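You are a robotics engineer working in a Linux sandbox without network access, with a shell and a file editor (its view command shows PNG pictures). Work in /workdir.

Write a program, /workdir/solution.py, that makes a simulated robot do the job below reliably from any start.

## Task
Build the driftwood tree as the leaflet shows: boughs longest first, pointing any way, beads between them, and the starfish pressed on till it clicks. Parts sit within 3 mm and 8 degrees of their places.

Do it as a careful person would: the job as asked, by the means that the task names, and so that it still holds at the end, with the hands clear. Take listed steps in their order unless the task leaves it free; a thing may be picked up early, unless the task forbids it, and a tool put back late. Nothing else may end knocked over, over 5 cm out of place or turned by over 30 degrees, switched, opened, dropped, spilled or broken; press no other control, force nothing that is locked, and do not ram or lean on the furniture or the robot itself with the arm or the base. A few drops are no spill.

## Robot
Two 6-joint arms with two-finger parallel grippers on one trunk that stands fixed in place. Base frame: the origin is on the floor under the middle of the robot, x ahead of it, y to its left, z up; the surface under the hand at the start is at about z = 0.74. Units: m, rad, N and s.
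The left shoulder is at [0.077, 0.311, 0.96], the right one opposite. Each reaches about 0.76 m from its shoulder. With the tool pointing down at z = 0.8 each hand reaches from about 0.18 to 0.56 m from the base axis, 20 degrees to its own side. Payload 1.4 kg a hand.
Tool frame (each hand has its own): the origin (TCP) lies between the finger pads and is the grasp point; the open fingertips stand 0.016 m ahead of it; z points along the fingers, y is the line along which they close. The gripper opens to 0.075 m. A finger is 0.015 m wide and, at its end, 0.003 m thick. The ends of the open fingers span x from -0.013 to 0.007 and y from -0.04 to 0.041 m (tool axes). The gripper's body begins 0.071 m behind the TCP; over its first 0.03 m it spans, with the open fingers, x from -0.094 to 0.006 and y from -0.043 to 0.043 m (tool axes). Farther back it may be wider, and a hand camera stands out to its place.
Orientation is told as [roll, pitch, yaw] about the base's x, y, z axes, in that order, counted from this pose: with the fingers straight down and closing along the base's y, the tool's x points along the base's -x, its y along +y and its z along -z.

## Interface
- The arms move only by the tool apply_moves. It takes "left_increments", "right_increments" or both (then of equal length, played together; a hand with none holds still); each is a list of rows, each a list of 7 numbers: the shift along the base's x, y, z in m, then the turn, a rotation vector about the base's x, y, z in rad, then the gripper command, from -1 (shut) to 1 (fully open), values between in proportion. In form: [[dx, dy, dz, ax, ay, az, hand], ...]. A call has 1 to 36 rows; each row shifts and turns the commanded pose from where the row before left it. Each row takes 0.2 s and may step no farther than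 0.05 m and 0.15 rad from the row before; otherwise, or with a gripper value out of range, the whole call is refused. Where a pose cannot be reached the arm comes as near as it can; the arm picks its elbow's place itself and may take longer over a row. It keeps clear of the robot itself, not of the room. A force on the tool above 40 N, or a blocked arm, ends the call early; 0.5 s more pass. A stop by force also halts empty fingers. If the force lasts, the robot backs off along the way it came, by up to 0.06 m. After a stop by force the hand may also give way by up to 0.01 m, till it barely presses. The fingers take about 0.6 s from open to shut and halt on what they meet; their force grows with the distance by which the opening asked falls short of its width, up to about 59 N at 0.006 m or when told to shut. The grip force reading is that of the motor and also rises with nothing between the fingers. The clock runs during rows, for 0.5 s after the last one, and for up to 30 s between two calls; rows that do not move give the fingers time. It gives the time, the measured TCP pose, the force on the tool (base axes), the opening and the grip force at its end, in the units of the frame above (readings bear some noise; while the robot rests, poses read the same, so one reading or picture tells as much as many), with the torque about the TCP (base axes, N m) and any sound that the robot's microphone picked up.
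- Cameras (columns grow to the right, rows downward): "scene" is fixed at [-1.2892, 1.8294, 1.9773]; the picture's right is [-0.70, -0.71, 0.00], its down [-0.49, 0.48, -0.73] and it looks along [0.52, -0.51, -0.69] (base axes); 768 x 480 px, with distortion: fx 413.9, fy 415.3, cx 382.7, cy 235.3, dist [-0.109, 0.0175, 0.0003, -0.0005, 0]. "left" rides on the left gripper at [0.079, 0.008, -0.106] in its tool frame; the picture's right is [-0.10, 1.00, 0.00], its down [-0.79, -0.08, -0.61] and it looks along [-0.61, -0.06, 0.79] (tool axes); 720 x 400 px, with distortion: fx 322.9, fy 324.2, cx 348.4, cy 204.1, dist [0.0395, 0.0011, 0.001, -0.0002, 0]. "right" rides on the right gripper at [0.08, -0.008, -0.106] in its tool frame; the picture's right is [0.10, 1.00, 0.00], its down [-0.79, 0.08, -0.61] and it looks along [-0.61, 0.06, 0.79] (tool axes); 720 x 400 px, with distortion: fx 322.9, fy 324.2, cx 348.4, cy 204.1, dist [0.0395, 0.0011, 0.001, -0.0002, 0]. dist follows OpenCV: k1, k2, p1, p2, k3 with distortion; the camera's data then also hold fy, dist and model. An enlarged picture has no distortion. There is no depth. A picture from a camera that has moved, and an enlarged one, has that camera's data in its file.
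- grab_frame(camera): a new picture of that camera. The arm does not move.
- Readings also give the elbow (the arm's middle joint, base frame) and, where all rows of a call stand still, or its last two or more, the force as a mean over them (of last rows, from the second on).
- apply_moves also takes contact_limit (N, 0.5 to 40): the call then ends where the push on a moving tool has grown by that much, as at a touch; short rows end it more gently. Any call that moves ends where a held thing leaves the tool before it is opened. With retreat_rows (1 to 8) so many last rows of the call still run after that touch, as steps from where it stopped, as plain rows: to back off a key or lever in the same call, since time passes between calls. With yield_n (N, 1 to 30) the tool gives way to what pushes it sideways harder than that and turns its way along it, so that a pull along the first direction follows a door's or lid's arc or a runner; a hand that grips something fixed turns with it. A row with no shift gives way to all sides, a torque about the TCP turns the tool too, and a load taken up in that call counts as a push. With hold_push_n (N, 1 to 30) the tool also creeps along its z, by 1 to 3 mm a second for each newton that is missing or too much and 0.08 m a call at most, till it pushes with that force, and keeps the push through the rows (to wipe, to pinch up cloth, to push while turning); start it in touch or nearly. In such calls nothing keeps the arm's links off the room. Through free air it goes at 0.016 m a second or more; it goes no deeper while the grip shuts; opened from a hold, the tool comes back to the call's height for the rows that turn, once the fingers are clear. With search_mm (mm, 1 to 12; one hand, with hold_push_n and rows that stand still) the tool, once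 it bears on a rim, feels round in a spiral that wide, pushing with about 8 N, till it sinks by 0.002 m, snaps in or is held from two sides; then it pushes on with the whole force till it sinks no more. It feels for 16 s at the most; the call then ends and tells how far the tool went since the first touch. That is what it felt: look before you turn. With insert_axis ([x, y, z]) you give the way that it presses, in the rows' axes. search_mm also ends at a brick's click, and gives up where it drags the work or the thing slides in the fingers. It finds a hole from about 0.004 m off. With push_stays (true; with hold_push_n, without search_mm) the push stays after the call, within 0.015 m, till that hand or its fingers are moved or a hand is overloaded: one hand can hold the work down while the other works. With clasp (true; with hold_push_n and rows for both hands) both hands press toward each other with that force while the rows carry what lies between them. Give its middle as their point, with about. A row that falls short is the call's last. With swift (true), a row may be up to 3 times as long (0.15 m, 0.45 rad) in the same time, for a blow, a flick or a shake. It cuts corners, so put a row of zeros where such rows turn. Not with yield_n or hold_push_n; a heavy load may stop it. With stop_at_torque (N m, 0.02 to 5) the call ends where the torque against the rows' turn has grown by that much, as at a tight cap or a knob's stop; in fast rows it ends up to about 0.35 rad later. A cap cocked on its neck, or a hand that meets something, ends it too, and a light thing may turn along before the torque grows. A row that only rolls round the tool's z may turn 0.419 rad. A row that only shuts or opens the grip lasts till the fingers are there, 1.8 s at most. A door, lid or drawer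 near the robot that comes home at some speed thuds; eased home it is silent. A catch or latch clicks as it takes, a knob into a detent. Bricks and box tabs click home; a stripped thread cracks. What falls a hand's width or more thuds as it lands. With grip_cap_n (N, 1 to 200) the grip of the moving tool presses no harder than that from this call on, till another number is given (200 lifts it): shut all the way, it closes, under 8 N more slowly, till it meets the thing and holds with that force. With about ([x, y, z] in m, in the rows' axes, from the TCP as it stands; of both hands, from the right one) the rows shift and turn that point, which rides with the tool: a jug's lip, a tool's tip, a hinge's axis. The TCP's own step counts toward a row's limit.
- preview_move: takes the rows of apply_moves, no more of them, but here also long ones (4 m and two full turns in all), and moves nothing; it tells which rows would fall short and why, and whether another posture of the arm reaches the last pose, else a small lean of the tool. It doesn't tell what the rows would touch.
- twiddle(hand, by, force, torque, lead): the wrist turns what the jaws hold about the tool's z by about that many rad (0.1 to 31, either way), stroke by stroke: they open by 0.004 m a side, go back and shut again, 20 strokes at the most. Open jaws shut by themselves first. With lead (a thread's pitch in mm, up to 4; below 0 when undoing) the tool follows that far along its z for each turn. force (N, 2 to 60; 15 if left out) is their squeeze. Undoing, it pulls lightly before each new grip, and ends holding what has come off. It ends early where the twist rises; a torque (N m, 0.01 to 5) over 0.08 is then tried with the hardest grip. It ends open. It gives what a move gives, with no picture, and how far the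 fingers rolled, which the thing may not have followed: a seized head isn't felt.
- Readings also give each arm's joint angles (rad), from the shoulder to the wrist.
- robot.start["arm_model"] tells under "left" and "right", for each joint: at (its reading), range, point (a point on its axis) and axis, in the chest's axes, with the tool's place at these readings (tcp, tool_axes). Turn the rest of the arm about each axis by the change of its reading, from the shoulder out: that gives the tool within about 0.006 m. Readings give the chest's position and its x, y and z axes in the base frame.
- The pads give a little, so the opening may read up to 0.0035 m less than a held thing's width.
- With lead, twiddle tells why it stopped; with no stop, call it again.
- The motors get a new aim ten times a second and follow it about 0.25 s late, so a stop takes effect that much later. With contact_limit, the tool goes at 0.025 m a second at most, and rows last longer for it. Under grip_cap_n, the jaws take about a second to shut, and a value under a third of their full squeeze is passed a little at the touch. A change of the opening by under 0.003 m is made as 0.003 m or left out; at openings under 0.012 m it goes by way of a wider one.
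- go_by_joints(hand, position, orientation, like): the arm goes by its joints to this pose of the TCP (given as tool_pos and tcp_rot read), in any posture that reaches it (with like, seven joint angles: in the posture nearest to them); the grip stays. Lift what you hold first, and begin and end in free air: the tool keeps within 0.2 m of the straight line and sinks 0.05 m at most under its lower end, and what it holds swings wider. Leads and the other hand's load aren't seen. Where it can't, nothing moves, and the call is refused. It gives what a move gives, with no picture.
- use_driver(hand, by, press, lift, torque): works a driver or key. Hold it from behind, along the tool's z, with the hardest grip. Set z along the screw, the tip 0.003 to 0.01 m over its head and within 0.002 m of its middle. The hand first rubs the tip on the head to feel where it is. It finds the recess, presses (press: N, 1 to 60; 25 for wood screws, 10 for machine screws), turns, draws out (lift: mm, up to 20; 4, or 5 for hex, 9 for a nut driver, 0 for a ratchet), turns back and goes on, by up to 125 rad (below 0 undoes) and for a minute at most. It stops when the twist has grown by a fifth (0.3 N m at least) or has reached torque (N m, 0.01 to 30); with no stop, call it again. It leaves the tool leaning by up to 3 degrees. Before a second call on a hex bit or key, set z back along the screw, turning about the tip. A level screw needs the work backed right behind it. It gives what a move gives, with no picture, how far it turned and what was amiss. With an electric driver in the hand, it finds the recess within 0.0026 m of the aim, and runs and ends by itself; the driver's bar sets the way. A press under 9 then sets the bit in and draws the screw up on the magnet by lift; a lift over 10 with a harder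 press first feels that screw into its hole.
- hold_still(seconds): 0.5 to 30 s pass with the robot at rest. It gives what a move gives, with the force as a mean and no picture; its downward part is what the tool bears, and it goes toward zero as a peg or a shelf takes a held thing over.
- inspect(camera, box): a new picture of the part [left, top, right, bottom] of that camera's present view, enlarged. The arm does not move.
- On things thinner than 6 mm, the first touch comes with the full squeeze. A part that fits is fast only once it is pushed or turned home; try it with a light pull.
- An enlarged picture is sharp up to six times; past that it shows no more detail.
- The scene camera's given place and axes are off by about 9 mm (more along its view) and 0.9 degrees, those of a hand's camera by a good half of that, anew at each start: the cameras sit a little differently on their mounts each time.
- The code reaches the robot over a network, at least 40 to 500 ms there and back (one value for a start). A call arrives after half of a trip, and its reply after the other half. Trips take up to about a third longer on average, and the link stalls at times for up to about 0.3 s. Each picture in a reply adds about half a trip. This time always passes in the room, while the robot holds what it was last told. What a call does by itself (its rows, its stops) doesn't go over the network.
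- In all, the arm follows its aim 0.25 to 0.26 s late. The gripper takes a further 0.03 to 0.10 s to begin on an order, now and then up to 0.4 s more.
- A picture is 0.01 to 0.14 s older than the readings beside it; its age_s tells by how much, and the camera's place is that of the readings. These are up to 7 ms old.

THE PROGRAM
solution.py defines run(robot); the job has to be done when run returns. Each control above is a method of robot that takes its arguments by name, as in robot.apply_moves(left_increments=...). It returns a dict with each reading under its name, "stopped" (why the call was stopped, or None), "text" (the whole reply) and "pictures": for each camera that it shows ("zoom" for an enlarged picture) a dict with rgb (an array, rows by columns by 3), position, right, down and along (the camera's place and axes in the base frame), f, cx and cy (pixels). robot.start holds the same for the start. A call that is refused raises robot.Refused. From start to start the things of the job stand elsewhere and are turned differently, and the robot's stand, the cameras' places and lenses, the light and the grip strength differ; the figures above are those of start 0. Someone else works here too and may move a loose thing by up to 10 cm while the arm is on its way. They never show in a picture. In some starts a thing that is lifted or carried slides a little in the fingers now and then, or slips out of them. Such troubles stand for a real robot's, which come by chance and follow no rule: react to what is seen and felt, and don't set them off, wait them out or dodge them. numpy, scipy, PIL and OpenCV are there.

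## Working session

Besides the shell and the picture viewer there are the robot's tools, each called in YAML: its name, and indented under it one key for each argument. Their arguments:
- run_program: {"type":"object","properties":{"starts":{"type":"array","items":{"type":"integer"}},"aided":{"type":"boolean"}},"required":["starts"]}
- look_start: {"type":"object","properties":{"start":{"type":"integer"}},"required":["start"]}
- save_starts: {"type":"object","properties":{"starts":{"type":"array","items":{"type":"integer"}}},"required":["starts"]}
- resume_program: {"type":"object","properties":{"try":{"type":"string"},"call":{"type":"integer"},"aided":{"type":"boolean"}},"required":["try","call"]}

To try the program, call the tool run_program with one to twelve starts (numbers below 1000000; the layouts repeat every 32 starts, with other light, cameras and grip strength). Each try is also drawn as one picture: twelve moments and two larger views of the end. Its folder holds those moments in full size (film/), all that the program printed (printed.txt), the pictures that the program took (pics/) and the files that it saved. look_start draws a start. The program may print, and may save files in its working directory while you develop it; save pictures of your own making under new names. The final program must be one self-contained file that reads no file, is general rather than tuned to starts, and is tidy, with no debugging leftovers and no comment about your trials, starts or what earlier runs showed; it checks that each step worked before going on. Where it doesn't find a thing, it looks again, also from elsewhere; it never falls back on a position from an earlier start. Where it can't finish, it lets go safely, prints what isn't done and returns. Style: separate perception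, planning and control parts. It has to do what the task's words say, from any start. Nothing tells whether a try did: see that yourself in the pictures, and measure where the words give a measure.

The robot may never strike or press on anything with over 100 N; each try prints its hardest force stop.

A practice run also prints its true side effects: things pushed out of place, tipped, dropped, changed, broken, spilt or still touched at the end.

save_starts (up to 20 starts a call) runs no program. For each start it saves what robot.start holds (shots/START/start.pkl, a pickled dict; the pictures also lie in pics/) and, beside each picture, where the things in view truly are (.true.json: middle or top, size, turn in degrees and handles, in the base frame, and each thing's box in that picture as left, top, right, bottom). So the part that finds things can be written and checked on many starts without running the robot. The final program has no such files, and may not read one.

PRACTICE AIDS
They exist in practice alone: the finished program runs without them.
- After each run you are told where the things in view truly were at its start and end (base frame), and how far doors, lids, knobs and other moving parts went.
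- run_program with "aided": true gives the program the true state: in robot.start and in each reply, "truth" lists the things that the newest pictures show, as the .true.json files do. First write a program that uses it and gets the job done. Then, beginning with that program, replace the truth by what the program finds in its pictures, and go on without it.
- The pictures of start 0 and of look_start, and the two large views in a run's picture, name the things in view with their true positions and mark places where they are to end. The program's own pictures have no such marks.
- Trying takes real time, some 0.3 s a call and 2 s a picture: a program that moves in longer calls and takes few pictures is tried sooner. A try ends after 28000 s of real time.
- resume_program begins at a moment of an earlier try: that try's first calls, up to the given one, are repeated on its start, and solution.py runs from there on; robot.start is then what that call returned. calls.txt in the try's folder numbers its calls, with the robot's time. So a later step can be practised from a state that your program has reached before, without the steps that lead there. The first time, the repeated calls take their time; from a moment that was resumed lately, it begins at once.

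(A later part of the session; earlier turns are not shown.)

```bash
cd /workdir; cat src/g_control.py src/i_job.py
```

```text
# ======================================================================================
# Control
# ======================================================================================

GENTLE, BRISK = 0.002, 0.007  # by how much one row's step may differ from the step before
STILL = np.zeros(6)
GOOD_GRIPS = {"bough": (0.018, 0.03), "star": (0.03, 0.044), "bead": (0.0203, 0.027)}  # openings at which a part is well held


def eased(poses, pace):
    """Poses along the same way, one for each row, whose steps grow and shrink smoothly."""
    shifts = [b.p - a.p for a, b in zip(poses, poses[1:])]
    spins = [turn_between(a.R, b.R) for a, b in zip(poses, poses[1:])]
    ends = np.cumsum([0] + [max(np.linalg.norm(shift), 0.25 * np.linalg.norm(spin), 1e-6) for shift, spin in zip(shifts, spins)])
    count = int(np.pi * max(np.sqrt(ends[-1] / 2 / pace), ends[-1] / 0.07)) + 1
    stations = np.interp(ends[-1] * (1 - np.cos(np.arange(1, count + 1) * np.pi / count)) / 2, ends, np.arange(len(ends)))
    pieces = np.minimum(stations.astype(int), len(shifts) - 1)
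    return [Pose(poses[i].p + shifts[i] * share, turn(spins[i] * share) @ poses[i].R) for i, share in zip(pieces, stations - pieces)]


class Hand:
    """Moves one arm, works its fingers and takes its camera's pictures. Poses are true poses."""

    def __init__(self, robot, side):
        self.robot, self.side = robot, side
        self.arm = Arm(robot.start, side)
        self.other = None
        self.grip = 1.0
        self.part = None
        self.held = None  # the pose of that part in the tool's frame
        self._note(robot.start)

    def _note(self, reply):
        self.reply, self.reading = reply, read_pose(reply, self.side)
        self.joints = np.array(reply[self.side + "_joint angles"])[Arm.JOINTS]
        self.opening = reply[self.side + "_gripper_width"]
        self.force = np.array(reply[self.side + "_contact_force"])

    @property
    def pose(self):
        return self.arm.true_pose(self.reading, self.joints)

    @property
    def shape(self):
        if self.part is None:
            return Shape(self.arm, self.opening)
        balls = self.part.balls()
        return Shape(self.arm, self.opening, [np.column_stack([self.held @ balls[:, :3], balls[:, 3]])])

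    @property
    def mouth(self):
        """The lower end of the held part's hole, in the tool's frame."""
        return self.held @ (-UP * self.part.height)

    @property
    def holds_well(self):
        least, most = GOOD_GRIPS.get(self.part.kind, GOOD_GRIPS["bead"])
        return least < self.opening < most

    @property
    def emptied(self):
        """Whether the fingers have lost the part that they had."""
        return self.part is not None and self.opening < 0.006

    def play(self, steps, **options):
        """Plays shifts and turns. Tells whether they ran to their end."""
        for first in range(0, len(steps), 36):
            rows = [[*map(float, step), float(self.grip)] for step in steps[first:first + 36]]
            reply = self.robot.apply_moves(**{self.side + "_increments": rows}, **options)
            self._note(reply)
            self.other._note(reply)
            for hand in (self, self.other):
                if hand.emptied:
                    raise Setback(f"the {hand.part.kind} has slipped out of the {hand.side} hand")
            if reply["stopped"]:
                return False
        return True

    def follow(self, *legs, pace=GENTLE, **options):
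        """Goes through the poses of each leg, and comes softly to rest at its end."""
        start = self.pose
        here, steps = self.arm.reading_at(start), []
        for leg in legs:
            for pose in eased([start, *leg], pace):
                for there in here.way_to(self.arm.reading_at(pose), 0.048, 0.145):
                    steps.append(np.r_[there.p - here.p, turn_between(here.R, there.R)])
                    here = there
            start = leg[-1]
        return self.play(steps + [STILL] * (1 if pace <= GENTLE else 3), **options)

    def move(self, goal, **options):
        return self.follow([goal], **options)

    def arrive(self, goal, tolerance, tries=4, **options):
        """Moves to `goal`, and takes up what the soft joints have left of the way."""
        for _ in range(tries):
            near = abs(goal.p - self.pose.p) < tolerance
            if near.all() and np.linalg.norm(turn_between(self.pose.R, goal.R)) < 1.2 * DEG:
                return
            if not self.move(goal.shifted(UP * (self.pose.p - goal.p) * near), **options):
                raise Setback(f"the {self.side} hand was stopped: {self.reply['stopped']}")

    def _bear_down(self, anchor, before, after):
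        """Goes from one downward push to another. The joints give way under it, so they are aimed past their places,
        and what the tool has strayed sideways or turned from the reading `anchor` is taken up."""
        aims = [self.arm.chain(self.joints + self.arm.lag_under(self.joints, -UP * force))[0] for force in (before, after)]
        step = np.r_[aims[1].p - aims[0].p + (anchor.p - self.reading.p) * [1, 1, 0],
                     turn_between(aims[0].R, aims[1].R) + turn_between(self.reading.R, anchor.R)]
        count = 3 + int(abs(after - before) / 5)
        return self.play([step / count] * count + [STILL] * 2)

    def press(self, force):
        """Presses down on what the tool rests on, and lets up again. Tells whether that has borne it, and whether it clicked."""
        anchor, push = self.reading, 0
        for higher in (3, 6, 8, 10, force):
            ran, push = self._bear_down(anchor, push, higher), higher
            borne = anchor.p[2] - self.reading.p[2] < 0.015 + 0.001 * push
            clicked = any(sound in self.reply["text"] for sound in ("click", "snap"))
            if clicked or not (ran and borne):
                break
        if ran:
            self._bear_down(anchor, push, 0)
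        return borne, clicked

    def open(self, opening):
        self.part, self.grip = None, np.clip(2 * opening / FULL_OPENING - 1, -1, 1)
        self.play([STILL] * 2)

    def close_on(self, part, force):
        self.grip = -1.0
        self.play([STILL] * 2, grip_cap_n=force)
        self.part, self.held = part, self.pose.inverse() @ part.pose

    def look(self, points=None):
        """A picture that takes in these points, or all that the camera sees."""
        low, high = np.zeros(2), self.arm.frame_size
        if points is not None:
            local = (self.pose @ self.arm.mount).local(points)
            pixels = local[:, :2] / np.maximum(local[:, 2:], 0.02) * self.arm.lens[0] + self.arm.lens[1:]
            low = np.clip(pixels.min(0), 0, self.arm.frame_size - [120, 66])
            high = np.clip(pixels.max(0), low + [120, 66], self.arm.frame_size)
        reply = self.robot.inspect(camera=self.side, box=[int(edge) for edge in (*low, *high)])
        view = View(reply["pictures"]["zoom"], self.arm, self.joints, self.opening)
        self.reading = view.reading
        return view


class Crew:
    """Takes the two hands through free air, one at a time."""

    def __init__(self, robot, bench):
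        self.bench = bench
        self.hands = left, right = [Hand(robot, side) for side in SIDES]
        left.other, right.other = right, left
        self.arms = [hand.arm for hand in self.hands]

    def hand_of(self, arm):
        return self.hands[self.arms.index(arm)]

    def nearest_first(self, place):
        """The hands that are free."""
        return sorted((hand for hand in self.hands if hand.part is None), key=lambda hand: np.linalg.norm(place - hand.arm.shoulder))

    def _travel(self, hand, goal):
        """Tells whether there was a free way."""
        blocks = hand.other.shape.blocks(hand.other.pose, 0.02)
        if clearance(hand.shape.at(goal), blocks) < 0.025:
            return False
        legs = plan_route(hand.shape, hand.pose, goal, blocks + self.bench.blocks(rod_margin=0.02))
        if legs and not hand.follow(*legs, pace=BRISK / 2 if hand.part else BRISK):
            raise Setback(f"the {hand.side} arm was stopped: {hand.reply['stopped']}")
        return bool(legs)

    def reach(self, hand, goal):
        """Takes a hand to `goal` if there is a way. The other one makes room if it has to and is free."""
        return self._travel(hand, goal) or (hand.other.part is None and self._travel(hand.other, rest_pose(hand.other.side))
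                                            and self._travel(hand, goal))

    def go(self, hand, goal):
        if not self.reach(hand, goal):
            raise Setback(f"the {hand.side} hand has no free way")

    def park(self, hand):
        if np.linalg.norm(hand.pose.p - rest_pose(hand.side).p) > 0.02:
            self.go(hand, rest_pose(hand.side))

    def look_at(self, hand, target, half, heading, elevation, distance):
        """A view of the box round `target`; None if the hand cannot get to a place for it."""
        blocks = self.bench.blocks(rod_margin=0.02) + (hand.other.shape.blocks(hand.other.pose, 0.04) if hand.other.part else [])
        pose = viewpoint(hand.arm, target, heading, elevation, distance, blocks)
        if pose is None or not self.reach(hand, pose):
            return None
        return hand.look(corners(target, half))


# ======================================================================================
# The job
# ======================================================================================

TRIES = 10  # for each step
PRESSES = (19, 24, 30)  # the forces with which the starfish is pressed, one after the other


class Builder:
    def __init__(self, robot):
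        self.mishaps = (Setback, robot.Refused, np.linalg.LinAlgError)
        self.bench = Bench()
        self.crew = Crew(robot, self.bench)
        self.scout = Scout(self.crew)
        self.last_seen = WORK_MIDDLE  # where a part that has gone missing was last
        self.surveyed = self.clicked = False

    # ---- choosing a part ----

    def choose(self):
        """A plan for the next part, or for one that has to be moved first."""
        bench = self.bench
        for part in bench.wanted():
            if not part.certain:
                self.scout.examine(part)
        if not bench.wanted() and not self.scout.search(self.last_seen, bench.wanted):
            raise Setback(f"the next {bench.next_kind} is not to be found")
        plan = plan_next(self.crew.arms, bench)
        if plan is None:
            places = np.array([part.pose.p for part in bench.wanted()])
            for part in [part for part in bench.parts if np.linalg.norm(places - part.pose.p, axis=1).min() < 0.12]:
                self.scout.examine(part)
            raise Setback(f"the next {bench.next_kind} cannot be taken as it lies")
        if not plan.part.certain:
            self.scout.examine(plan.part)
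            return self.choose()
        return plan

    # ---- taking it, and laying it down ----

    def confirm(self, part, view):
        self.last_seen = part.pose.p
        if not self.scout.sight(part, view):
            part.certain = False
            raise Setback(f"the {part.kind} is not where it was")

    def take(self, hand, plan):
        bench, part, grasp = self.bench, plan.part, plan.grasp
        hand.open(approach_opening(part))
        part.marks = []
        view = (self.scout.look_down_on(hand, part, facing(part.pose @ grasp))
                or self.scout.look_down_on(hand, part, ahead_of(hand, part.pose.p)))
        if view is not None:
            self.confirm(part, view)
        self.crew.go(hand, before_grasp(part.pose @ grasp))
        self.confirm(part, hand.look(corners(part.pose.p, [0.045, 0.045, 0.008])))
        is_due = part in bench.wanted() or not plan.on_rod
        if not (is_due and can_reach(hand.arm, part, part.pose, grasp, shrunk(bench.blocks([part]), 0.002))):
            raise Setback(f"the {part.kind} does not lie as it seemed")
        tool = part.pose @ grasp
        part.certain = False
        hand.arrive(tool.shifted(UP * 0.022), np.array([0.0015, 0.0015, 0.006]), 3)
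        hand.arrive(tool, 0.001, 3, contact_limit=8)
        hand.close_on(part, 60 if part.kind == "bough" else 20)
        hand.held = Pose(hand.held.p * [1, 0, 1], hand.held.R)
        if not hand.holds_well:
            hand.open(approach_opening(part))
            raise Setback(f"the fingers have no good grip on the {part.kind}")
        bench.parts.remove(part)
        if part.kind == "bough":
            bench.vacated.append((part.pose.p - UP * part.height, bearing(part.pose.R[:, 0])))
        hand.move(hand.pose.shifted(UP * APPROACH))

    def lay_down(self, hand, goal):
        part, tool = hand.part, goal @ hand.held.inverse()
        self.crew.go(hand, tool.shifted(UP * APPROACH))
        hand.arrive(tool.shifted(UP * 0.015), np.array([0.003, 0.003, 0.006]), 2)
        hand.move(tool.shifted(-UP * 0.002), contact_limit=5)
        part.pose, part.floor = goal, part.floor + goal.p[2] - part.pose.p[2]
        self.bench.parts.append(part)
        hand.open(approach_opening(part))
        hand.move(before_grasp(hand.pose))

    # ---- on the rod ----

    def line_up(self, hand, axes):
        """Moves the held part till its hole is just over the rod's tip. Gives the tool's pose at which the two would meet."""
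        tip = self.bench.tip
        for attempt in range(6):
            self.scout.gauge(hand)
            offset = hand.pose @ hand.mouth - tip
            L('offset', offset * 1e3); tr()  # DEV
            meeting = Pose.placing(hand.mouth, tip, axes)
            if np.linalg.norm(offset[:2]) < 0.0013 + 0.0002 * attempt and 0.002 < offset[2] < 2 * HOVER:
                return meeting
            hand.arrive(meeting.shifted(UP * HOVER), np.array([0.0007, 0.0007, 0.004]), 2)
        raise Setback(f"the {hand.part.kind} cannot be lined up with the rod")

    @staticmethod
    def lower(hand, goal):
        """Tells whether the hand has got down to `goal`. If not, it no longer pushes."""
        ran = hand.move(goal, contact_limit=6, pace=GENTLE / 2)
        lag = hand.pose.p - goal.p
        L('lower', lag * 1e3)  # DEV
        if ran and np.linalg.norm(lag) > 0.009:
            hand.move(hand.pose.shifted(UP * lag[2]))
        return np.linalg.norm(lag) <= 0.009

    def thread(self, hand, goal):
        bench, part, grasp = self.bench, hand.part, hand.held.inverse()
        meeting = Pose.placing(hand.mouth, bench.tip, (goal @ grasp).R)
        fall = free_fall(hand.arm, part, grasp, goal, bench, bench.blocks())
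        self.crew.go(hand, meeting.shifted(UP * 3 * HOVER))
        for _ in range(2):
            hand.arrive(meeting.shifted(UP * 1.5 * HOVER), np.array([0.002, 0.002, 0.004]), 2)
            meeting = self.line_up(hand, meeting.R)
            if self.lower(hand, meeting.shifted(-UP * ENTRY)) or self.is_on_rod(hand) and not hand.holds_well:
                break
        else:
            hand.arrive(meeting.shifted(UP * 2 * HOVER), 0.004)
            raise Setback(f"the {part.kind} does not go on the rod")
        self.crew.park(hand.other)
        depth = max(bench.tip[2] - (goal.p[2] - part.height) - fall, ENTRY)
        for stage in np.linspace(ENTRY, depth, int((depth - ENTRY) / 0.04 + 1.95))[1:]:
            if not self.lower(hand, meeting.shifted(-UP * stage)):
                break
        self.let_go(hand)

    def is_on_rod(self, hand):
        mouth = hand.pose @ hand.mouth
        return np.linalg.norm((mouth - self.bench.tip)[:2]) < 0.02 and mouth[2] < self.bench.tip[2] - 0.006

    def let_go(self, hand):
        """Opens the fingers, and sees whether what they had has become a part of the tree or where else it is."""
        bench, part, pose = self.bench, hand.part, hand.pose @ hand.held
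        self.last_seen = pose.p
        hand.open(approach_opening(part))
        hand.move(hand.pose.shifted(-hand.pose.R[:, 2] * 0.05))
        if np.linalg.norm((pose.p - bench.tip)[:2]) < 0.03:
            seat = ROD_TOP - STAR_SEAT if part.kind == "star" else bench.seat
            part.pose = Pose(bench.rod(seat + part.height), turn(UP * bearing(pose.R[:, 0])))
            bench.tree.append(part)
            if part.kind == "star" or self.scout.stack_reaches(hand, bench.seat, part.height / 2):
                return
            bench.tree.pop()
        count = sum(other.kind == part.kind for other in bench.parts)
        self.scout.search(pose.p, lambda: sum(other.kind == part.kind for other in bench.parts) > count)

    def press_star(self):
        """Presses on the starfish's shoulders, harder each time, till it clicks."""
        bench, star = self.bench, self.bench.tree[-1]
        hand = self.crew.hand_of(plan_press(self.crew.arms, star, bench.blocks([star]))[0])
        self.crew.park(hand.other)
        seen = self.scout.star_on_rod(hand, star)
        tool = plan_press([hand.arm], star, bench.blocks([star]))[1]
        above, tolerance = tool.shifted(UP * 0.012), np.array([0.001, 0.001, 0.005])
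        hand.open(STRADDLE)
        self.crew.go(hand, before_press(tool))
        hand.arrive(above, tolerance, 3)
        for force in PRESSES:
            hand.move(tool.shifted(-UP * 0.004))
            borne, self.clicked = hand.press(force)
            L('press', force, borne, self.clicked)  # DEV
            hand.arrive(above, tolerance * [3, 3, 1], 3)
            if self.clicked or not borne:
                break
        hand.move(before_press(tool))
        if not (self.clicked or borne or seen):
            bench.tree.pop()
        if not self.clicked:
            raise Setback("the starfish has not clicked home")

    # ---- the whole ----

    def free_hands(self):
        """Puts down what the hands still hold after a setback."""
        for hand in self.crew.hands:
            if hand.part and (hand.emptied or self.is_on_rod(hand)):
                self.let_go(hand)
            elif hand.part:
                self.lay_down(hand, hand.part.pose)
            elif hand.pose.p[2] < BOARD_Z + APPROACH:
                hand.move(hand.pose.shifted(UP * APPROACH))

    def step(self):
        self.free_hands()
        if not self.surveyed:
            self.scout.survey()
            self.surveyed = True
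            self.bench.sort_boughs(); inventory(self); save(self)  # DEV
        elif len(self.bench.tree) == len(ORDER):
            self.press_star()
        elif not self.bench.tip_certain:
            self.scout.locate_rod()
        else:
            plan = self.choose()
            L('plan', len(self.bench.tree), plan.part.kind, '%.3f' % plan.part.length, plan.part.pose.p, plan.arm.side, plan.on_rod, plan.grasp.p)  # DEV
            hand = self.crew.hand_of(plan.arm)
            self.take(hand, plan)
            (self.thread if plan.on_rod else self.lay_down)(hand, plan.goal)

    def attempt(self, action):
        try:
            action()
        except self.mishaps as mishap:
            print(f"With {len(self.bench.tree)} parts on the rod: {mishap}.")
            L('SETBACK', mishap)  # DEV

    def build(self):
        tries = collections.Counter()
        while not self.clicked and tries[len(self.bench.tree)] < TRIES:
            tries[len(self.bench.tree)] += 1
            self.attempt(self.step)

    def clear_away(self):
        self.attempt(self.free_hands)
        for hand in self.crew.hands if self.bench.tip is not None else ():
            self.attempt(functools.partial(self.crew.park, hand))


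def run(robot):
    builder = Builder(robot)
    builder.build()
    builder.clear_away()
    if builder.clicked:
        print("The tree is built, and the starfish has clicked home.")
    else:
        print("Not done:", *(f"{kind}," for kind in ORDER[len(builder.bench.tree):]), "pressing the starfish home.")
```

```bash
cd /workdir; cat src/h_scout.py; cat dev/log.py dev/fake.py dev/e18.py dev/build.sh
```

```text
# ======================================================================================
# Looking about
# ======================================================================================

def outward(hand):
    return 1 if hand.side == "left" else -1


def ahead_of(hand, place):
    return bearing(place - hand.arm.shoulder)


class Scout:
    """Takes the hands' cameras to where they show what has to be known, and keeps the bench up to date."""

    def __init__(self, crew):
        self.crew, self.bench = crew, crew.bench

    def survey(self):
        """Looks over the table with both hands, and learns the arms' errors from what they see."""
        bench, calibration = self.bench, Calibration(self.crew.arms)
        for hand in self.crew.hands:
            views = self._overview(hand)
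            calibration.fit_mount(hand.arm, views)
            for view in views:
                calibration.add(view)
        stone = find_stone(list(calibration.marks))
        if stone is None:
            raise Setback("the stand is not to be seen")
        bench.put_stand(stone)
        for hand in self.crew.hands:
            self._survey_side(hand, calibration)
        calibration.fit(calibration.arms, ((0.014, 0.06), (0.006, 0.0)))
        self._place_rod(calibration.rod_tips)
        star = find_star([view for view in calibration.marks if view.f < 1000])
        bench.parts = [] if star is None else [Part("star", star, floor_under(star))]
        for view, marks in sorted(calibration.marks.items(), key=lambda item: -item[0].f):
            bench.note(view, marks)
        for part in bench.parts[star is not None:]:
            part.find_floor()
        bench.parts = [part for part in bench.parts if part.kind == "star" or len(part.marks) > 1 and part.floor <= BOARD_Z]

    @staticmethod
    def _overview(hand):
        sense, views = outward(hand), []
        for x, y, z, heading, pitch in ((0.25, 0.33, 1.02, 22, 6), (0.25, 0.22, 1.02, 0, 4), (0.28, 0.25, 1.05, -28, 14),
                                        (0.31, 0.3, 1.05, -4, 24), (0.27, 0.38, 1.03, 5, 12)):
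            goal = Pose(np.array([x, sense * y, z]), tool_axes(sense * heading * DEG, pitch * DEG))
            hand.follow(joint_way(hand.arm, hand.pose, goal), pace=BRISK)
            views.append(hand.look())
        return views

    def _survey_side(self, hand, calibration):
        sense, bench = outward(hand), self.bench
        places = [mark.place() for marks in calibration.marks.values() for mark in marks]
        own, opposite = (np.median([place for place in places if way * (place - bench.tip)[1] > 0]
                                   or [np.array([bench.tip[0], bench.tip[1] + way * 0.22, BOARD_Z])], 0) for way in (sense, -sense))
        for x, y, heading, elevation, distance in ((-0.05, 0, 0, 70, 0.29), (0.03, 0.04, -25, 52, 0.27), (0.06, 0, 0, 50, 0.24),
                                                   (0.03, -0.03, 28, 50, 0.27), (-0.02, 0, 0, 30, 0.22), (-0.07, -0.1, -35, 50, 0.27)):
            calibration.add(self.crew.look_at(hand, own + [x, sense * y, 0], [0.12, 0.16, 0.005], sense * heading * DEG, elevation * DEG, distance))
        calibration.fit([hand.arm], ((0.014, 0.06), (0.008, 0.02)))
        stone = find_stone([view for view in calibration.marks if view.arm is hand.arm])
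        if stone is not None:
            bench.put_stand(stone)
        target = opposite + [-0.03, sense * 0.04, 0]
        for elevation, distance in ((52, 0.27), (32, 0.22)):
            calibration.add(self.crew.look_at(hand, target, [0.11, 0.13, 0.005], ahead_of(hand, target), elevation * DEG, distance))
        calibration.rod_tips += self._rod_tip_marks(hand)
        calibration.fit([hand.arm], ((0.01, 0.03), (0.008, 0.0)))
        self.crew.park(hand)

    # ---- loose parts ----

    def sight(self, part, view):
        """Updates a part from a close view, and tells whether that shows it."""
        if view is not None and part.kind == "star":
            return part.refit(view)
        return view is not None and part in self.bench.note(view, find_marks(view, part.pose.p, (0.14, 0.14)))

    def look_down_on(self, hand, part, heading, elevation=58 * DEG):
        half = part.length / 2 + 0.03 if part.kind == "bough" else 0.06
        return self.crew.look_at(hand, part.pose.p, [half, half, 0.005], heading, elevation, 0.2)

    def examine(self, part):
        """Looks at a part from several sides till its place is certain, and forgets it if it is not there."""
        for hand in self.crew.nearest_first(part.pose.p):
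            views = (self.look_down_on(hand, part, ahead_of(hand, part.pose.p) + swing * DEG, elevation * DEG)
                     for swing, elevation in ((0, 58), (-30, 36), (30, 36), (-65, 40), (65, 40)))
            (self._place_star if part.kind == "star" else self._place_hole)(part, filter(None, views))
            if part.certain:
                return
        self.bench.parts.remove(part)

    @staticmethod
    def _place_star(part, views):
        pose = find_star(list(itertools.islice(views, 3)), part.pose.p, (0.07, 0.07))
        part.certain = pose is not None
        if part.certain:
            part.pose, part.floor = pose, floor_under(pose)

    def _place_hole(self, part, views):
        part.marks = []
        for count, view in enumerate(views, 1):
            self.sight(part, view)
            part.find_floor()
            if count >= 3 and part.certain or count >= 2 and not part.marks:
                return

    def search(self, hint, found):
        """Looks over the table from `hint` outward till `found` tells that it is enough."""
        grid = [WORK_MIDDLE + [x, y, 0] for x in (-0.15, 0.0, 0.15) for y in np.arange(-3, 4) * 0.17]
        spots = [np.array([*hint[:2], BOARD_Z])] + sorted(grid, key=lambda spot: np.linalg.norm((spot - hint)[:2]))
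        tours = [(index + 4 * rank, spot, rank) for index, spot in enumerate(spots) for rank in (0, 1, 2)]
        for _, spot, rank in sorted(tours, key=lambda tour: tour[0]):
            hands = self.crew.nearest_first(spot)
            hand = hands[-1] if rank == 1 and np.linalg.norm((spot - hands[-1].arm.shoulder)[:2]) < 0.68 else hands[0]
            heading = ahead_of(hand, spot) + outward(hand) * (0, -20, 35)[rank] * DEG
            view = self.crew.look_at(hand, spot, [0.13, 0.15, 0.005], heading, (62, 50, 45)[rank] * DEG, 0.26)
            if view is None:
                continue
            shown = self.bench.note(view, find_marks(view, spot, (0.2, 0.22)))
            star = find_star([view], spot, (0.2, 0.22)) if self.bench.next_kind == "star" else None
            if star is not None:
                shown.append(Part("star", star, floor_under(star)))
                self.bench.parts.append(shown[-1])
            for part in shown:
                if not part.certain:
                    self.examine(part)
            if found():
                return True
        return False

    # ---- the rod ----

    def _rod_tip_marks(self, hand):
        tip, marks = self.bench.tip, []
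        for swing, elevation in ((-45, 22), (-30, -22), (25, -22)):
            view = self.crew.look_at(hand, tip, [0.045] * 3, ahead_of(hand, tip) + outward(hand) * swing * DEG, elevation * DEG, 0.24)
            pixel = view and find_rod_tip(view, tip, 0.035, self.bench.bare_shaft)
            if pixel is not None:
                marks.append(Mark(view, pixel, "rod"))
        return marks

    def _place_rod(self, marks):
        tip = agreed_rod_tip(marks)
        'L' in globals() and L('rod', tip, [round(mark.miss(tip) * 1e3, 1) for mark in marks if tip is not None])  # DEV
        if tip is None:
            raise Setback("the rod is not to be seen")
        self.bench.put_stand(tip)
        self.bench.tip_certain = True

    def locate_rod(self):
        """Finds the stand anew, for it may have been moved."""
        views, place = [], self.bench.rod(STONE_Z)
        for hand in self.crew.hands:
            views.append(self.crew.look_at(hand, place, [0.2, 0.22, 0.005], ahead_of(hand, place), 55 * DEG, 0.38))
            self.crew.park(hand)
        stone = find_stone(list(filter(None, views))) if any(views) else None
        if stone is not None and np.linalg.norm((stone - place)[:2]) > 0.025:
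            self.bench.put_stand(stone)
        self._place_rod([mark for hand in self.crew.hands for mark in self._rod_tip_marks(hand)])

    def star_on_rod(self, hand, star):
        """Tells whether a view shows the starfish on the rod, and then refines its pose."""
        view = self.crew.look_at(hand, star.pose.p, [0.05] * 3, ahead_of(hand, star.pose.p), -20 * DEG, 0.22)
        pose = view and find_upright_star(view, star.pose)
        star.pose = pose or star.pose
        return pose is not None

    def stack_reaches(self, hand, expected, tolerance):
        """Whether the parts on the rod are seen to reach up to this height."""
        tip = self.bench.tip
        low = min(expected + 0.008, tip[2] - ROD_CONE - 0.008)
        high = min(expected + 0.04, tip[2] - ROD_CONE)
        grain = bearing([part for part in self.bench.tree if part.kind == "bough"][-1].pose.R[:, 0])
        ways = [(eye, ahead_of(eye, tip) + swing * DEG) for eye in (hand, hand.other) for swing in (0, 25, -25, 45, -45)]
        votes = []
        for eye, heading in sorted(ways, key=lambda way: abs(np.sin(way[1] - grain)) < 0.55):
            view = self.crew.look_at(eye, self.bench.rod(expected + 0.005), [0.025, 0.025, 0.035], heading, 28 * DEG, 0.22)
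            sight = view and RodSight(view, tip, low, high, 0.012)
            if sight and sight.found:
                top = sight.foot(expected - 0.028)
                L('stack', len(self.bench.tree), round((top - expected) * 1e3, 1)); tr()  # DEV
                votes.append(top > expected - tolerance)
                if votes in ([True], [False, False]) or len(votes) == 3:
                    break
        return bool(votes) and votes[-1]

    def _gauge(self, hand):
        """What the other hand sees, from below, of the rod's tip and of the hole over it:
        directions, and how far along them the hole is from where it is thought to be."""
        tip, watcher = self.bench.tip, hand.other
        way = hand.pose @ hand.mouth - tip
        view = watcher.look(np.vstack([corners(tip, [0.025] * 3), corners(hand.pose @ hand.held.p, [hand.part.height] * 3)]))
        tip_pixel = find_rod_tip(view, tip, 0.02, self.bench.bare_shaft)
        if tip_pixel is None:
            return []
        seen_tip = view.on_plane(tip_pixel, tip, view.rays(tip_pixel))
        pixel = find_slanted_hole(view, seen_tip + way, 0.016)
        if pixel is None:
            return []
        right = unit(np.cross(view.rays(pixel), UP))
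        measures = [(axis, axis @ (view.camera.p - seen_tip - way)) for axis in (right, 0.6 * np.cross(right, view.rays(pixel)))]
        _V[-1]['dots']=[(pixel,(0,0,255)),(tip_pixel,(255,0,0))]; L('  gauge',watcher.side,'hd %.0f'%(bearing(view.rays(pixel))/DEG),'tip off',((seen_tip-tip)*1e3).round(1),'way',(way*1e3).round(1),'m %.1f %.1f'%(measures[0][1]*1e3,measures[1][1]*1e3/.6))  # DEV
        return measures

    def gauge(self, hand):
        """Learns from two sides where the hole of the part that hovers over the rod is."""
        watcher, measures = hand.other, []
        posts = watch_posts(watcher.arm, self.bench.tip, self.bench.blocks(rod_margin=0.02) + hand.shape.blocks(hand.pose, 0.05))
        posts = sorted(posts, key=lambda post: abs(abs(wrap(facing(post) - facing(hand.pose))) - 85 * DEG))[:8]
        posts.sort(key=facing)
        if posts and np.linalg.norm(posts[-1].p - watcher.pose.p) < np.linalg.norm(posts[0].p - watcher.pose.p):
            posts.reverse()
        for index in (0, -1, 1, -2, 2, -3)[:len(posts)]:
            if np.linalg.norm(posts[index].p - watcher.pose.p) > 0.02 and not self.crew.reach(watcher, posts[index]):
                continue
            new = self._gauge(hand)
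            for earlier in measures:
                error = solve_offset(earlier + new)
                if error is not None:
                    hand.held = hand.held.shifted(error @ hand.pose.R)
                    return
            measures.append(new)
        self.bench.tip_certain = False
        raise Setback(f"the {hand.part.kind}'s hole and the rod are not to be seen together")


# ---- development tail ----
import pickle, sys, time, traceback
np.set_printoptions(linewidth=220, suppress=True, precision=4)
_V = []; _LOG = open('log.txt', 'w'); _N = [0]; _T0 = time.process_time()
def L(*a): print('[%d]' % _N[0], *a, file=_LOG, flush=True)
def _who(k=2):
    f = sys._getframe(k); o = []
    while f and len(o) < 5:
        if f.f_code.co_name not in ('<listcomp>', '<genexpr>', '<lambda>'): o.append(f.f_code.co_name)
        f = f.f_back
    return o
class _Rec:
    def __init__(s, r): s.r = r; s.start = r.start; s.Refused = r.Refused; s.last = None
    def __getattr__(s, n):
        def f(**kw):
            r = getattr(s.r, n)(**kw); _N[0] += 1; s.last = r
            if n == 'apply_moves':
                k = 'left' if 'left_increments' in kw else 'right'; rows = np.array(kw[k + '_increments'])
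                odd = [l[:170] for l in r['text'].split('\n') if not l.startswith(('stops so far', 'clock', 'left_', 'right_', 'chest', 'left joints', 'right joints', 'truth')) and l.strip()]
                L(' mv', k[0], len(rows), '/'.join(w for w in _who() if w not in ('play', 'follow', 'move'))[:40], 'd', (rows[:, :3].sum(0) * 1e3).round(1), 'p', r[k + '_tool_pos'], 'F', r[k + '_contact_force'], 'w', r[k + '_gripper_width'], r[k + '_gripper_force'], *odd)
            return r
        return f
_look = Hand.look
def _lk(self, points=None):
    v = _look(self, points); r = self.robot.last; v.n = len(_V)
    _V.append(dict(side=self.side, who=_who(), call=_N[0], pic={a: b for a, b in r['pictures']['zoom'].items() if a != 'rgb'}, joints=v.joints, opening=v.opening, errors=self.arm.errors.copy(), arm=self.arm, truth=r.get('truth'), points=points))
    L(' pic', v.n, self.side[0], '/'.join(_who()[:3]))
    return v
Hand.look = _lk
import types
_m = types.ModuleType('sol'); sys.modules['sol'] = _m
for _k, _v in list(globals().items()):
    if isinstance(_v, type) and _v.__module__ == Pose.__module__ and _v is not Pose: _v.__module__ = 'sol'; setattr(_m, _k, _v)
Pose.__module__ = 'sol'; _m.Pose = Pose
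class _P(pickle.Pickler):
    def persistent_id(s, o): return 'robot' if isinstance(o, _Rec) else None
def save(b):
    m = b.mishaps; b.mishaps = None
    with open('state_%d.pkl' % _N[0], 'wb') as f: _P(f).dump(b)
    b.mishaps = m
    L('saved', _N[0])
def load(robot, path):
    u = pickle.Unpickler(open(path, 'rb')); u.persistent_load = lambda k: robot
    _N[0] = int(path.rsplit('_', 1)[1][:-4]); b = u.load(); robot.last = robot.start
    b.mishaps = (Setback, robot.Refused, np.linalg.LinAlgError)
    for h in b.crew.hands: h._note(robot.start)
    return b
def inventory(b):
    L('tip', b.bench.tip)
    for p in b.bench.parts: L('  ', p.kind, p.pose.p, '%.0f' % (bearing(p.pose.R[:, 0]) / DEG), 'floor %.4f' % p.floor, len(p.marks), '%.3f' % p.length, (np.array(p.reaches) * 2e3).round())
_run = globals().get('run')
def run(robot):
    rec = _Rec(robot); extra = {}
    try: (globals().get('dev_run') or _run)(rec)
    except Exception: L(traceback.format_exc()); print(traceback.format_exc()[-700:])
    st = dict(robot.start); st['pictures'] = {k: {a: (b if a != 'rgb' else np.zeros(b.shape[:2] + (0,))) for a, b in v.items()} for k, v in st.get('pictures', {}).items()}
    pickle.dump(dict(start=st, views=_V), open('log.pkl', 'wb')); L('cpu', time.process_time() - _T0)
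def tr():
    T = _V[-1]['truth'] or []
    L('   truth', *[(t['name'].split()[-1], t['centre'], t['yaw'], t['tilt']) for t in T if t['centre'][2] > 0.765 and (t['centre'][2] >= max(u['centre'][2] for u in T if 'stand' not in u['name']) or 'stand' in t['name'] and t['tilt'])])

def fake_tree(b):
    for k in range(15):
        p=Part(ORDER[k],None,length=BOUGH_LENGTHS[k//2] if k%2==0 else .03); p.pose=Pose(b.bench.rod(b.bench.seat+p.height),turn(UP*(-.4+.8*(k%3==0)))); b.bench.tree.append(p)
def st():
    for t in _V[-1]['truth'] or []:
        if 'star' in t['name'] or 'stand' in t['name']: L('   truth',t['name'][:5],t['centre'],t['yaw'],t['tilt'])
def pose_s(p): return '%s z%s x%s'%(p.p.round(4),p.R[:,2].round(3),p.R[:,0].round(2))

def dev_run(robot):
    b=load(robot,'/workdir/runs/023_start0/state_66.pkl'); fake_tree(b); b.surveyed=True; b.clicked=False; b.bench.tip_certain=True
    b.build(); b.clear_away(); L('clicked',b.clicked); b.crew.hands[0].look(); st()
#!/bin/bash
# build.sh [dev files...]: src + dev files -> solution.py; without dev files the lines marked DEV are left out
cd /workdir
if [ $# -eq 0 ]; then cat src/*.py | grep -v '# DEV$' > solution.py; else cat src/*.py "$@" > solution.py; fi
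python3 -m py_compile solution.py && wc -l solution.py
```

```bash
cd /workdir; cat dev/s.sh dev/m.sh; ls runs | tail -20; grep -h -i "out of reach\|would meet" runs/0*/log.txt | cut -c1-330 | awk '!s[$0]++' | head -40
```

```text
#!/bin/bash
# s.sh RUN [from call] [to call]: the log without moves and pictures, but with stops and sounds
awk -v a=${2:-0} -v b=${3:-99999} '{n=substr($1,2)+0; if ($1 !~ /^\[/ || (n>=a && n<=b)) print}' /workdir/runs/$1/log.txt | grep -v " pic " | awk '!/ mv / || /stopped|heard|left the/' | cut -c1-${W:-210}
#!/bin/bash
# m.sh RUN from to [grep -v pattern]: compact log with moves
awk -v a=$2 -v b=$3 '{n=substr($1,2)+0; if (n>=a && n<=b) print}' /workdir/runs/$1/log.txt | grep -v "score\|_travel${4:+\\|$4}" | sed 's/np.float64//g; s/\/step[a-z/]*//; s/  */ /g; s/, / /g' | cut -c1-${W:-175}
022_start0
022_start2
022_start9
023_start0
023_start4
024_start0
025_start0
026_start0
027_start0
028_start0
029_start0
030_start0
030_start2
030_start9
033_start38
033_start43
033_start48
033_start51
033_start74
033_start9
[323]  mv r 14 lay_down/add_part d [-12.8   7.7  60.2] p [0.3059, 0.0799, 0.7779] F [1.1, 2.5, -0.3] w 0.0439 0.0 right hand out of reach, approached as far as the arm can: row 8 (row 8: the arm would meet the robot's body; short by 0.007 m and 0.0 rad)
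[334]  mv l 13 arrive/take d [ 15.2  -6.4 -46.9] p [0.2913, 0.0821, 0.8314] F [0.0, -0.4, -0.5] w 0.0444 0.1 left hand out of reach, approached as far as the arm can: row 3 (row 3: the arm would meet the robot's body; short by 0.004 m and 0.0 rad)
[335]  mv l 13 arrive/take d [ 14.8  -6.3 -46.8] p [0.2913, 0.0821, 0.8314] F [-0.1, -1.0, -0.5] w 0.0444 0.0 left hand out of reach, approached as far as the arm can: row 3 (row 3: the arm would meet the robot's body; short by 0.004 m and 0.0 rad)
[336]  mv l 13 arrive/take d [ 14.7  -6.3 -46.8] p [0.2913, 0.0821, 0.8314] F [-0.3, -1.1, -0.7] w 0.0444 0.0 left hand out of reach, approached as far as the arm can: row 3 (row 3: the arm would meet the robot's body; short by 0.004 m and 0.0 rad)
[337]  mv l 13 arrive/take d [ 14.7  -6.3 -46.8] p [0.2913, 0.0821, 0.8314] F [0.3, 0.4, 0.0] w 0.0444 0.0 left hand out of reach, approached as far as the arm can: row 3 (row 3: the arm would meet the robot's body; short by 0.004 m and 0.0 rad)
[338]  mv l 15 arrive/take d [ 14.8  -6.3 -66.7] p [0.2913, 0.0821, 0.8313] F [0.5, 0.1, -0.2] w 0.0444 0.0 left hand out of reach, approached as far as the arm can: row 3 (row 3: the arm would meet the robot's body; short by 0.004 m and 0.0 rad)
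[339]  mv l 15 arrive/take d [ 14.8  -6.3 -66.6] p [0.2912, 0.0821, 0.8313] F [-0.2, -0.1, 0.2] w 0.0444 0.1 left hand out of reach, approached as far as the arm can: row 3 (row 3: the arm would meet the robot's body; short by 0.004 m and 0.0 rad)
[340]  mv l 15 arrive/take d [ 14.9  -6.3 -66.6] p [0.2912, 0.0821, 0.8313] F [0.2, -0.3, -0.5] w 0.0444 0.1 left hand out of reach, approached as far as the arm can: row 3 (row 3: the arm would meet the robot's body; short by 0.004 m and 0.0 rad)
[387]  mv l 14 lay_down/recover d [-13.    7.8  59.8] p [0.297, 0.0805, 0.81] F [0.3, 0.0, -0.7] w 0.0437 0.0 left hand out of reach, approached as far as the arm can: row 10 (row 10: the arm would meet the robot's body; short by 0.006 m and 0.0 rad)
[752]  mv l 18 _travel/reach/look_at d [  8.9  28.7 -10.3] p [0.5795, 0.4101, 0.8675] F [0.3, -1.0, -0.7] w 0.0439 0.0 left hand out of reach, approached as far as the arm can: row 12 (row 12: the arm can't take that pose from this posture; short by 0.003 m and 0.052 rad)
[890]  mv l 15 dev_run/run/<module> d [ 106.1 -219.1  -66.7] p [0.5653, 0.4212, 0.8546] F [-1.5, -1.0, 0.4] w 0.0439 0.1 left hand out of reach, approached as far as the arm can: row 12 (row 12: the arm can't take that pose from this posture; short by 0.003 m and 0.052 rad)
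[57]  mv l 11 dev_run/run/<module> d [ 1.8  0.3 17.3] p [0.5744, 0.4057, 0.8514] F [1.0, -0.7, 0.1] w 0.075 0.1 left hand out of reach, approached as far as the arm can: row 9 (row 9: the arm can't take that pose from this posture; short by 0.005 m and 0.035 rad)
[179]  mv l 2 open/take/add_part/dev_run d [0. 0. 0.] p [0.4565, -0.1562, 0.7771] F [0.1, 0.6, -0.2] w 0.0437 0.1 left hand out of reach, approached as far as the arm can: row 1 (row 1: the arm can't take that pose from this posture; short by 0.0 m and 0.07 rad)
[522]  mv r 14 lay_down/add_part d [-12.8   7.7  60.3] p [0.3057, 0.0819, 0.7877] F [1.0, -0.1, -1.4] w 0.0439 0.0 right hand out of reach, approached as far as the arm can: row 9 (row 9: the arm would meet the robot's body; short by 0.006 m and 0.0 rad)
[523]  mv r 14 recover/add_part d [-0.  -0.1 60.2] p [0.3064, 0.0818, 0.8079] F [-0.2, 0.4, -0.4] w 0.0439 0.1 right hand out of reach, approached as far as the arm can: row 6 (row 6: the arm would meet the robot's body; short by 0.006 m and 0.0 rad)
[343]  mv r 13 arrive/lay_down d [ -1.6   0.4 -51. ] p [0.3003, 0.0981, 0.8311] F [0.6, -1.0, 0.1] w 0.0227 60.2 right hand out of reach, approached as far as the arm can: row 3 (row 3: the arm would meet the robot's body; short by 0.005 m and 0.0 rad)
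[344]  mv r 12 arrive/lay_down d [ -1.6   0.2 -49.1] p [0.3004, 0.0979, 0.8274] F [0.3, 1.6, -0.5] w 0.0227 60.1 right hand out of reach, approached as far as the arm can: row 2 (row 2: the arm would meet the robot's body; short by 0.003 m and 0.0 rad)
[345]  mv r 14 lay_down/step d [ -1.8   0.7 -62.4] p [0.3003, 0.0979, 0.8272] F [0.1, 0.3, 0.2] w 0.0227 60.0 right hand out of reach, approached as far as the arm can: row 3 (row 3: the arm would meet the robot's body; short by 0.004 m and 0.0 rad)
[362]  mv l 11 arrive/take d [ 15.3   5.5 -38.2] p [0.3023, 0.4129, 0.8273] F [0.6, -0.1, -0.9] w 0.044 0.1 left hand out of reach, approached as far as the arm can: row 3 (row 3: the arm would meet the robot's body; short by 0.005 m and 0.0 rad)
[363]  mv l 11 arrive/take d [ 14.9   5.5 -38.1] p [0.3022, 0.4129, 0.8273] F [-0.1, -0.4, -0.9] w 0.044 0.1 left hand out of reach, approached as far as the arm can: row 3 (row 3: the arm would meet the robot's body; short by 0.004 m and 0.0 rad)
[364]  mv l 11 arrive/take d [ 15.    5.5 -38.1] p [0.3022, 0.4129, 0.8273] F [0.7, -0.9, -0.1] w 0.044 0.0 left hand out of reach, approached as far as the arm can: row 2 (row 2: the arm would meet the robot's body; short by 0.003 m and 0.0 rad)
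[365]  mv l 14 arrive/take d [ 15.3   5.6 -60.6] p [0.3022, 0.4129, 0.8273] F [1.3, 0.0, 0.2] w 0.044 0.1 left hand out of reach, approached as far as the arm can: row 2 (row 2: the arm would meet the robot's body; short by 0.003 m and 0.0 rad)
[366]  mv l 14 arrive/take d [ 15.3   5.6 -60.6] p [0.3022, 0.4129, 0.8273] F [1.1, 0.5, -0.2] w 0.044 0.0 left hand out of reach, approached as far as the arm can: row 3 (row 3: the arm would meet the robot's body; short by 0.004 m and 0.0 rad)
[367]  mv l 14 arrive/take d [ 15.3   5.6 -60.6] p [0.3021, 0.4129, 0.8273] F [0.6, 0.0, 0.2] w 0.044 0.1 left hand out of reach, approached as far as the arm can: row 3 (row 3: the arm would meet the robot's body; short by 0.004 m and 0.0 rad)
[381]  mv l 11 arrive/take d [ 14.4   5.1 -38.2] p [0.3028, 0.414, 0.8278] F [0.4, -0.6, 0.4] w 0.0445 0.0 left hand out of reach, approached as far as the arm can: row 2 (row 2: the arm would meet the robot's body; short by 0.003 m and 0.0 rad)
[382]  mv l 11 arrive/take d [ 14.2   4.5 -38.5] p [0.3028, 0.414, 0.8278] F [0.3, 0.6, 0.3] w 0.0445 0.1 left hand out of reach, approached as far as the arm can: row 3 (row 3: the arm would meet the robot's body; short by 0.005 m and 0.0 rad)
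[383]  mv l 11 arrive/take d [ 14.2   4.5 -38.5] p [0.3027, 0.414, 0.8278] F [0.2, 0.6, 0.7] w 0.0445 0.1 left hand out of reach, approached as far as the arm can: row 3 (row 3: the arm would meet the robot's body; short by 0.004 m and 0.0 rad)
[384]  mv l 14 arrive/take d [ 14.6   4.6 -61.1] p [0.3027, 0.414, 0.8278] F [-0.1, 0.5, -0.2] w 0.0445 0.1 left hand out of reach, approached as far as the arm can: row 3 (row 3: the arm would meet the robot's body; short by 0.004 m and 0.0 rad)
[385]  mv l 14 arrive/take d [ 14.6   4.6 -61.1] p [0.3027, 0.414, 0.8278] F [0.0, 0.1, -1.0] w 0.0445 0.0 left hand out of reach, approached as far as the arm can: row 3 (row 3: the arm would meet the robot's body; short by 0.005 m and 0.0 rad)
[386]  mv l 14 arrive/take d [ 14.6   4.6 -61.1] p [0.3027, 0.414, 0.8278] F [1.3, -0.8, -0.4] w 0.0445 0.0 left hand out of reach, approached as far as the arm can: row 3 (row 3: the arm would meet the robot's body; short by 0.004 m and 0.0 rad)
[400]  mv l 11 arrive/take d [ 13.4   6.2 -38.6] p [0.3046, 0.413, 0.8279] F [0.6, -0.1, 0.8] w 0.0435 0.0 left hand out of reach, approached as far as the arm can: row 2 (row 2: the arm would meet the robot's body; short by 0.003 m and 0.0 rad)
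[401]  mv l 11 arrive/take d [ 12.5   5.7 -38.6] p [0.3046, 0.413, 0.8279] F [-0.5, 0.1, -0.3] w 0.0435 0.2 left hand out of reach, approached as far as the arm can: row 3 (row 3: the arm would meet the robot's body; short by 0.004 m and 0.0 rad)
[402]  mv l 11 arrive/take d [ 12.5   5.7 -38.6] p [0.3045, 0.413, 0.8278] F [0.1, 0.5, 0.6] w 0.0435 0.0 left hand out of reach, approached as far as the arm can: row 2 (row 2: the arm would meet the robot's body; short by 0.003 m and 0.0 rad)
[403]  mv l 14 arrive/take d [ 12.8   5.8 -61.1] p [0.3045, 0.413, 0.8278] F [0.2, -0.3, 0.5] w 0.0435 0.0 left hand out of reach, approached as far as the arm can: row 3 (row 3: the arm would meet the robot's body; short by 0.005 m and 0.0 rad)
[404]  mv l 14 arrive/take d [ 12.8   5.8 -61.1] p [0.3045, 0.413, 0.8278] F [1.0, -0.5, 0.4] w 0.0435 0.0 left hand out of reach, approached as far as the arm can: row 3 (row 3: the arm would meet the robot's body; short by 0.004 m and 0.0 rad)
[405]  mv l 14 arrive/take d [ 12.8   5.8 -61.1] p [0.3045, 0.413, 0.8278] F [-0.1, 0.0, 0.2] w 0.0435 0.0 left hand out of reach, approached as far as the arm can: row 3 (row 3: the arm would meet the robot's body; short by 0.005 m and 0.0 rad)
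[419]  mv l 11 arrive/take d [ 14.5   6.3 -37.9] p [0.3027, 0.4131, 0.8272] F [0.8, -0.1, -0.5] w 0.044 0.0 left hand out of reach, approached as far as the arm can: row 2 (row 2: the arm would meet the robot's body; short by 0.003 m and 0.0 rad)
[420]  mv l 11 arrive/take d [ 14.2   5.7 -37.9] p [0.3026, 0.4131, 0.8272] F [0.6, 0.5, -1.1] w 0.044 0.1 left hand out of reach, approached as far as the arm can: row 3 (row 3: the arm would meet the robot's body; short by 0.004 m and 0.0 rad)
[421]  mv l 11 arrive/take d [ 14.3   5.7 -37.9] p [0.3026, 0.4131, 0.8272] F [0.9, 0.5, -0.7] w 0.044 0.1 left hand out of reach, approached as far as the arm can: row 2 (row 2: the arm would meet the robot's body; short by 0.003 m and 0.0 rad)
[422]  mv l 14 arrive/take d [ 14.5   5.8 -60.5] p [0.3026, 0.4131, 0.8272] F [0.5, 0.0, 1.0] w 0.044 0.2 left hand out of reach, approached as far as the arm can: row 3 (row 3: the arm would meet the robot's body; short by 0.004 m and 0.0 rad)
```

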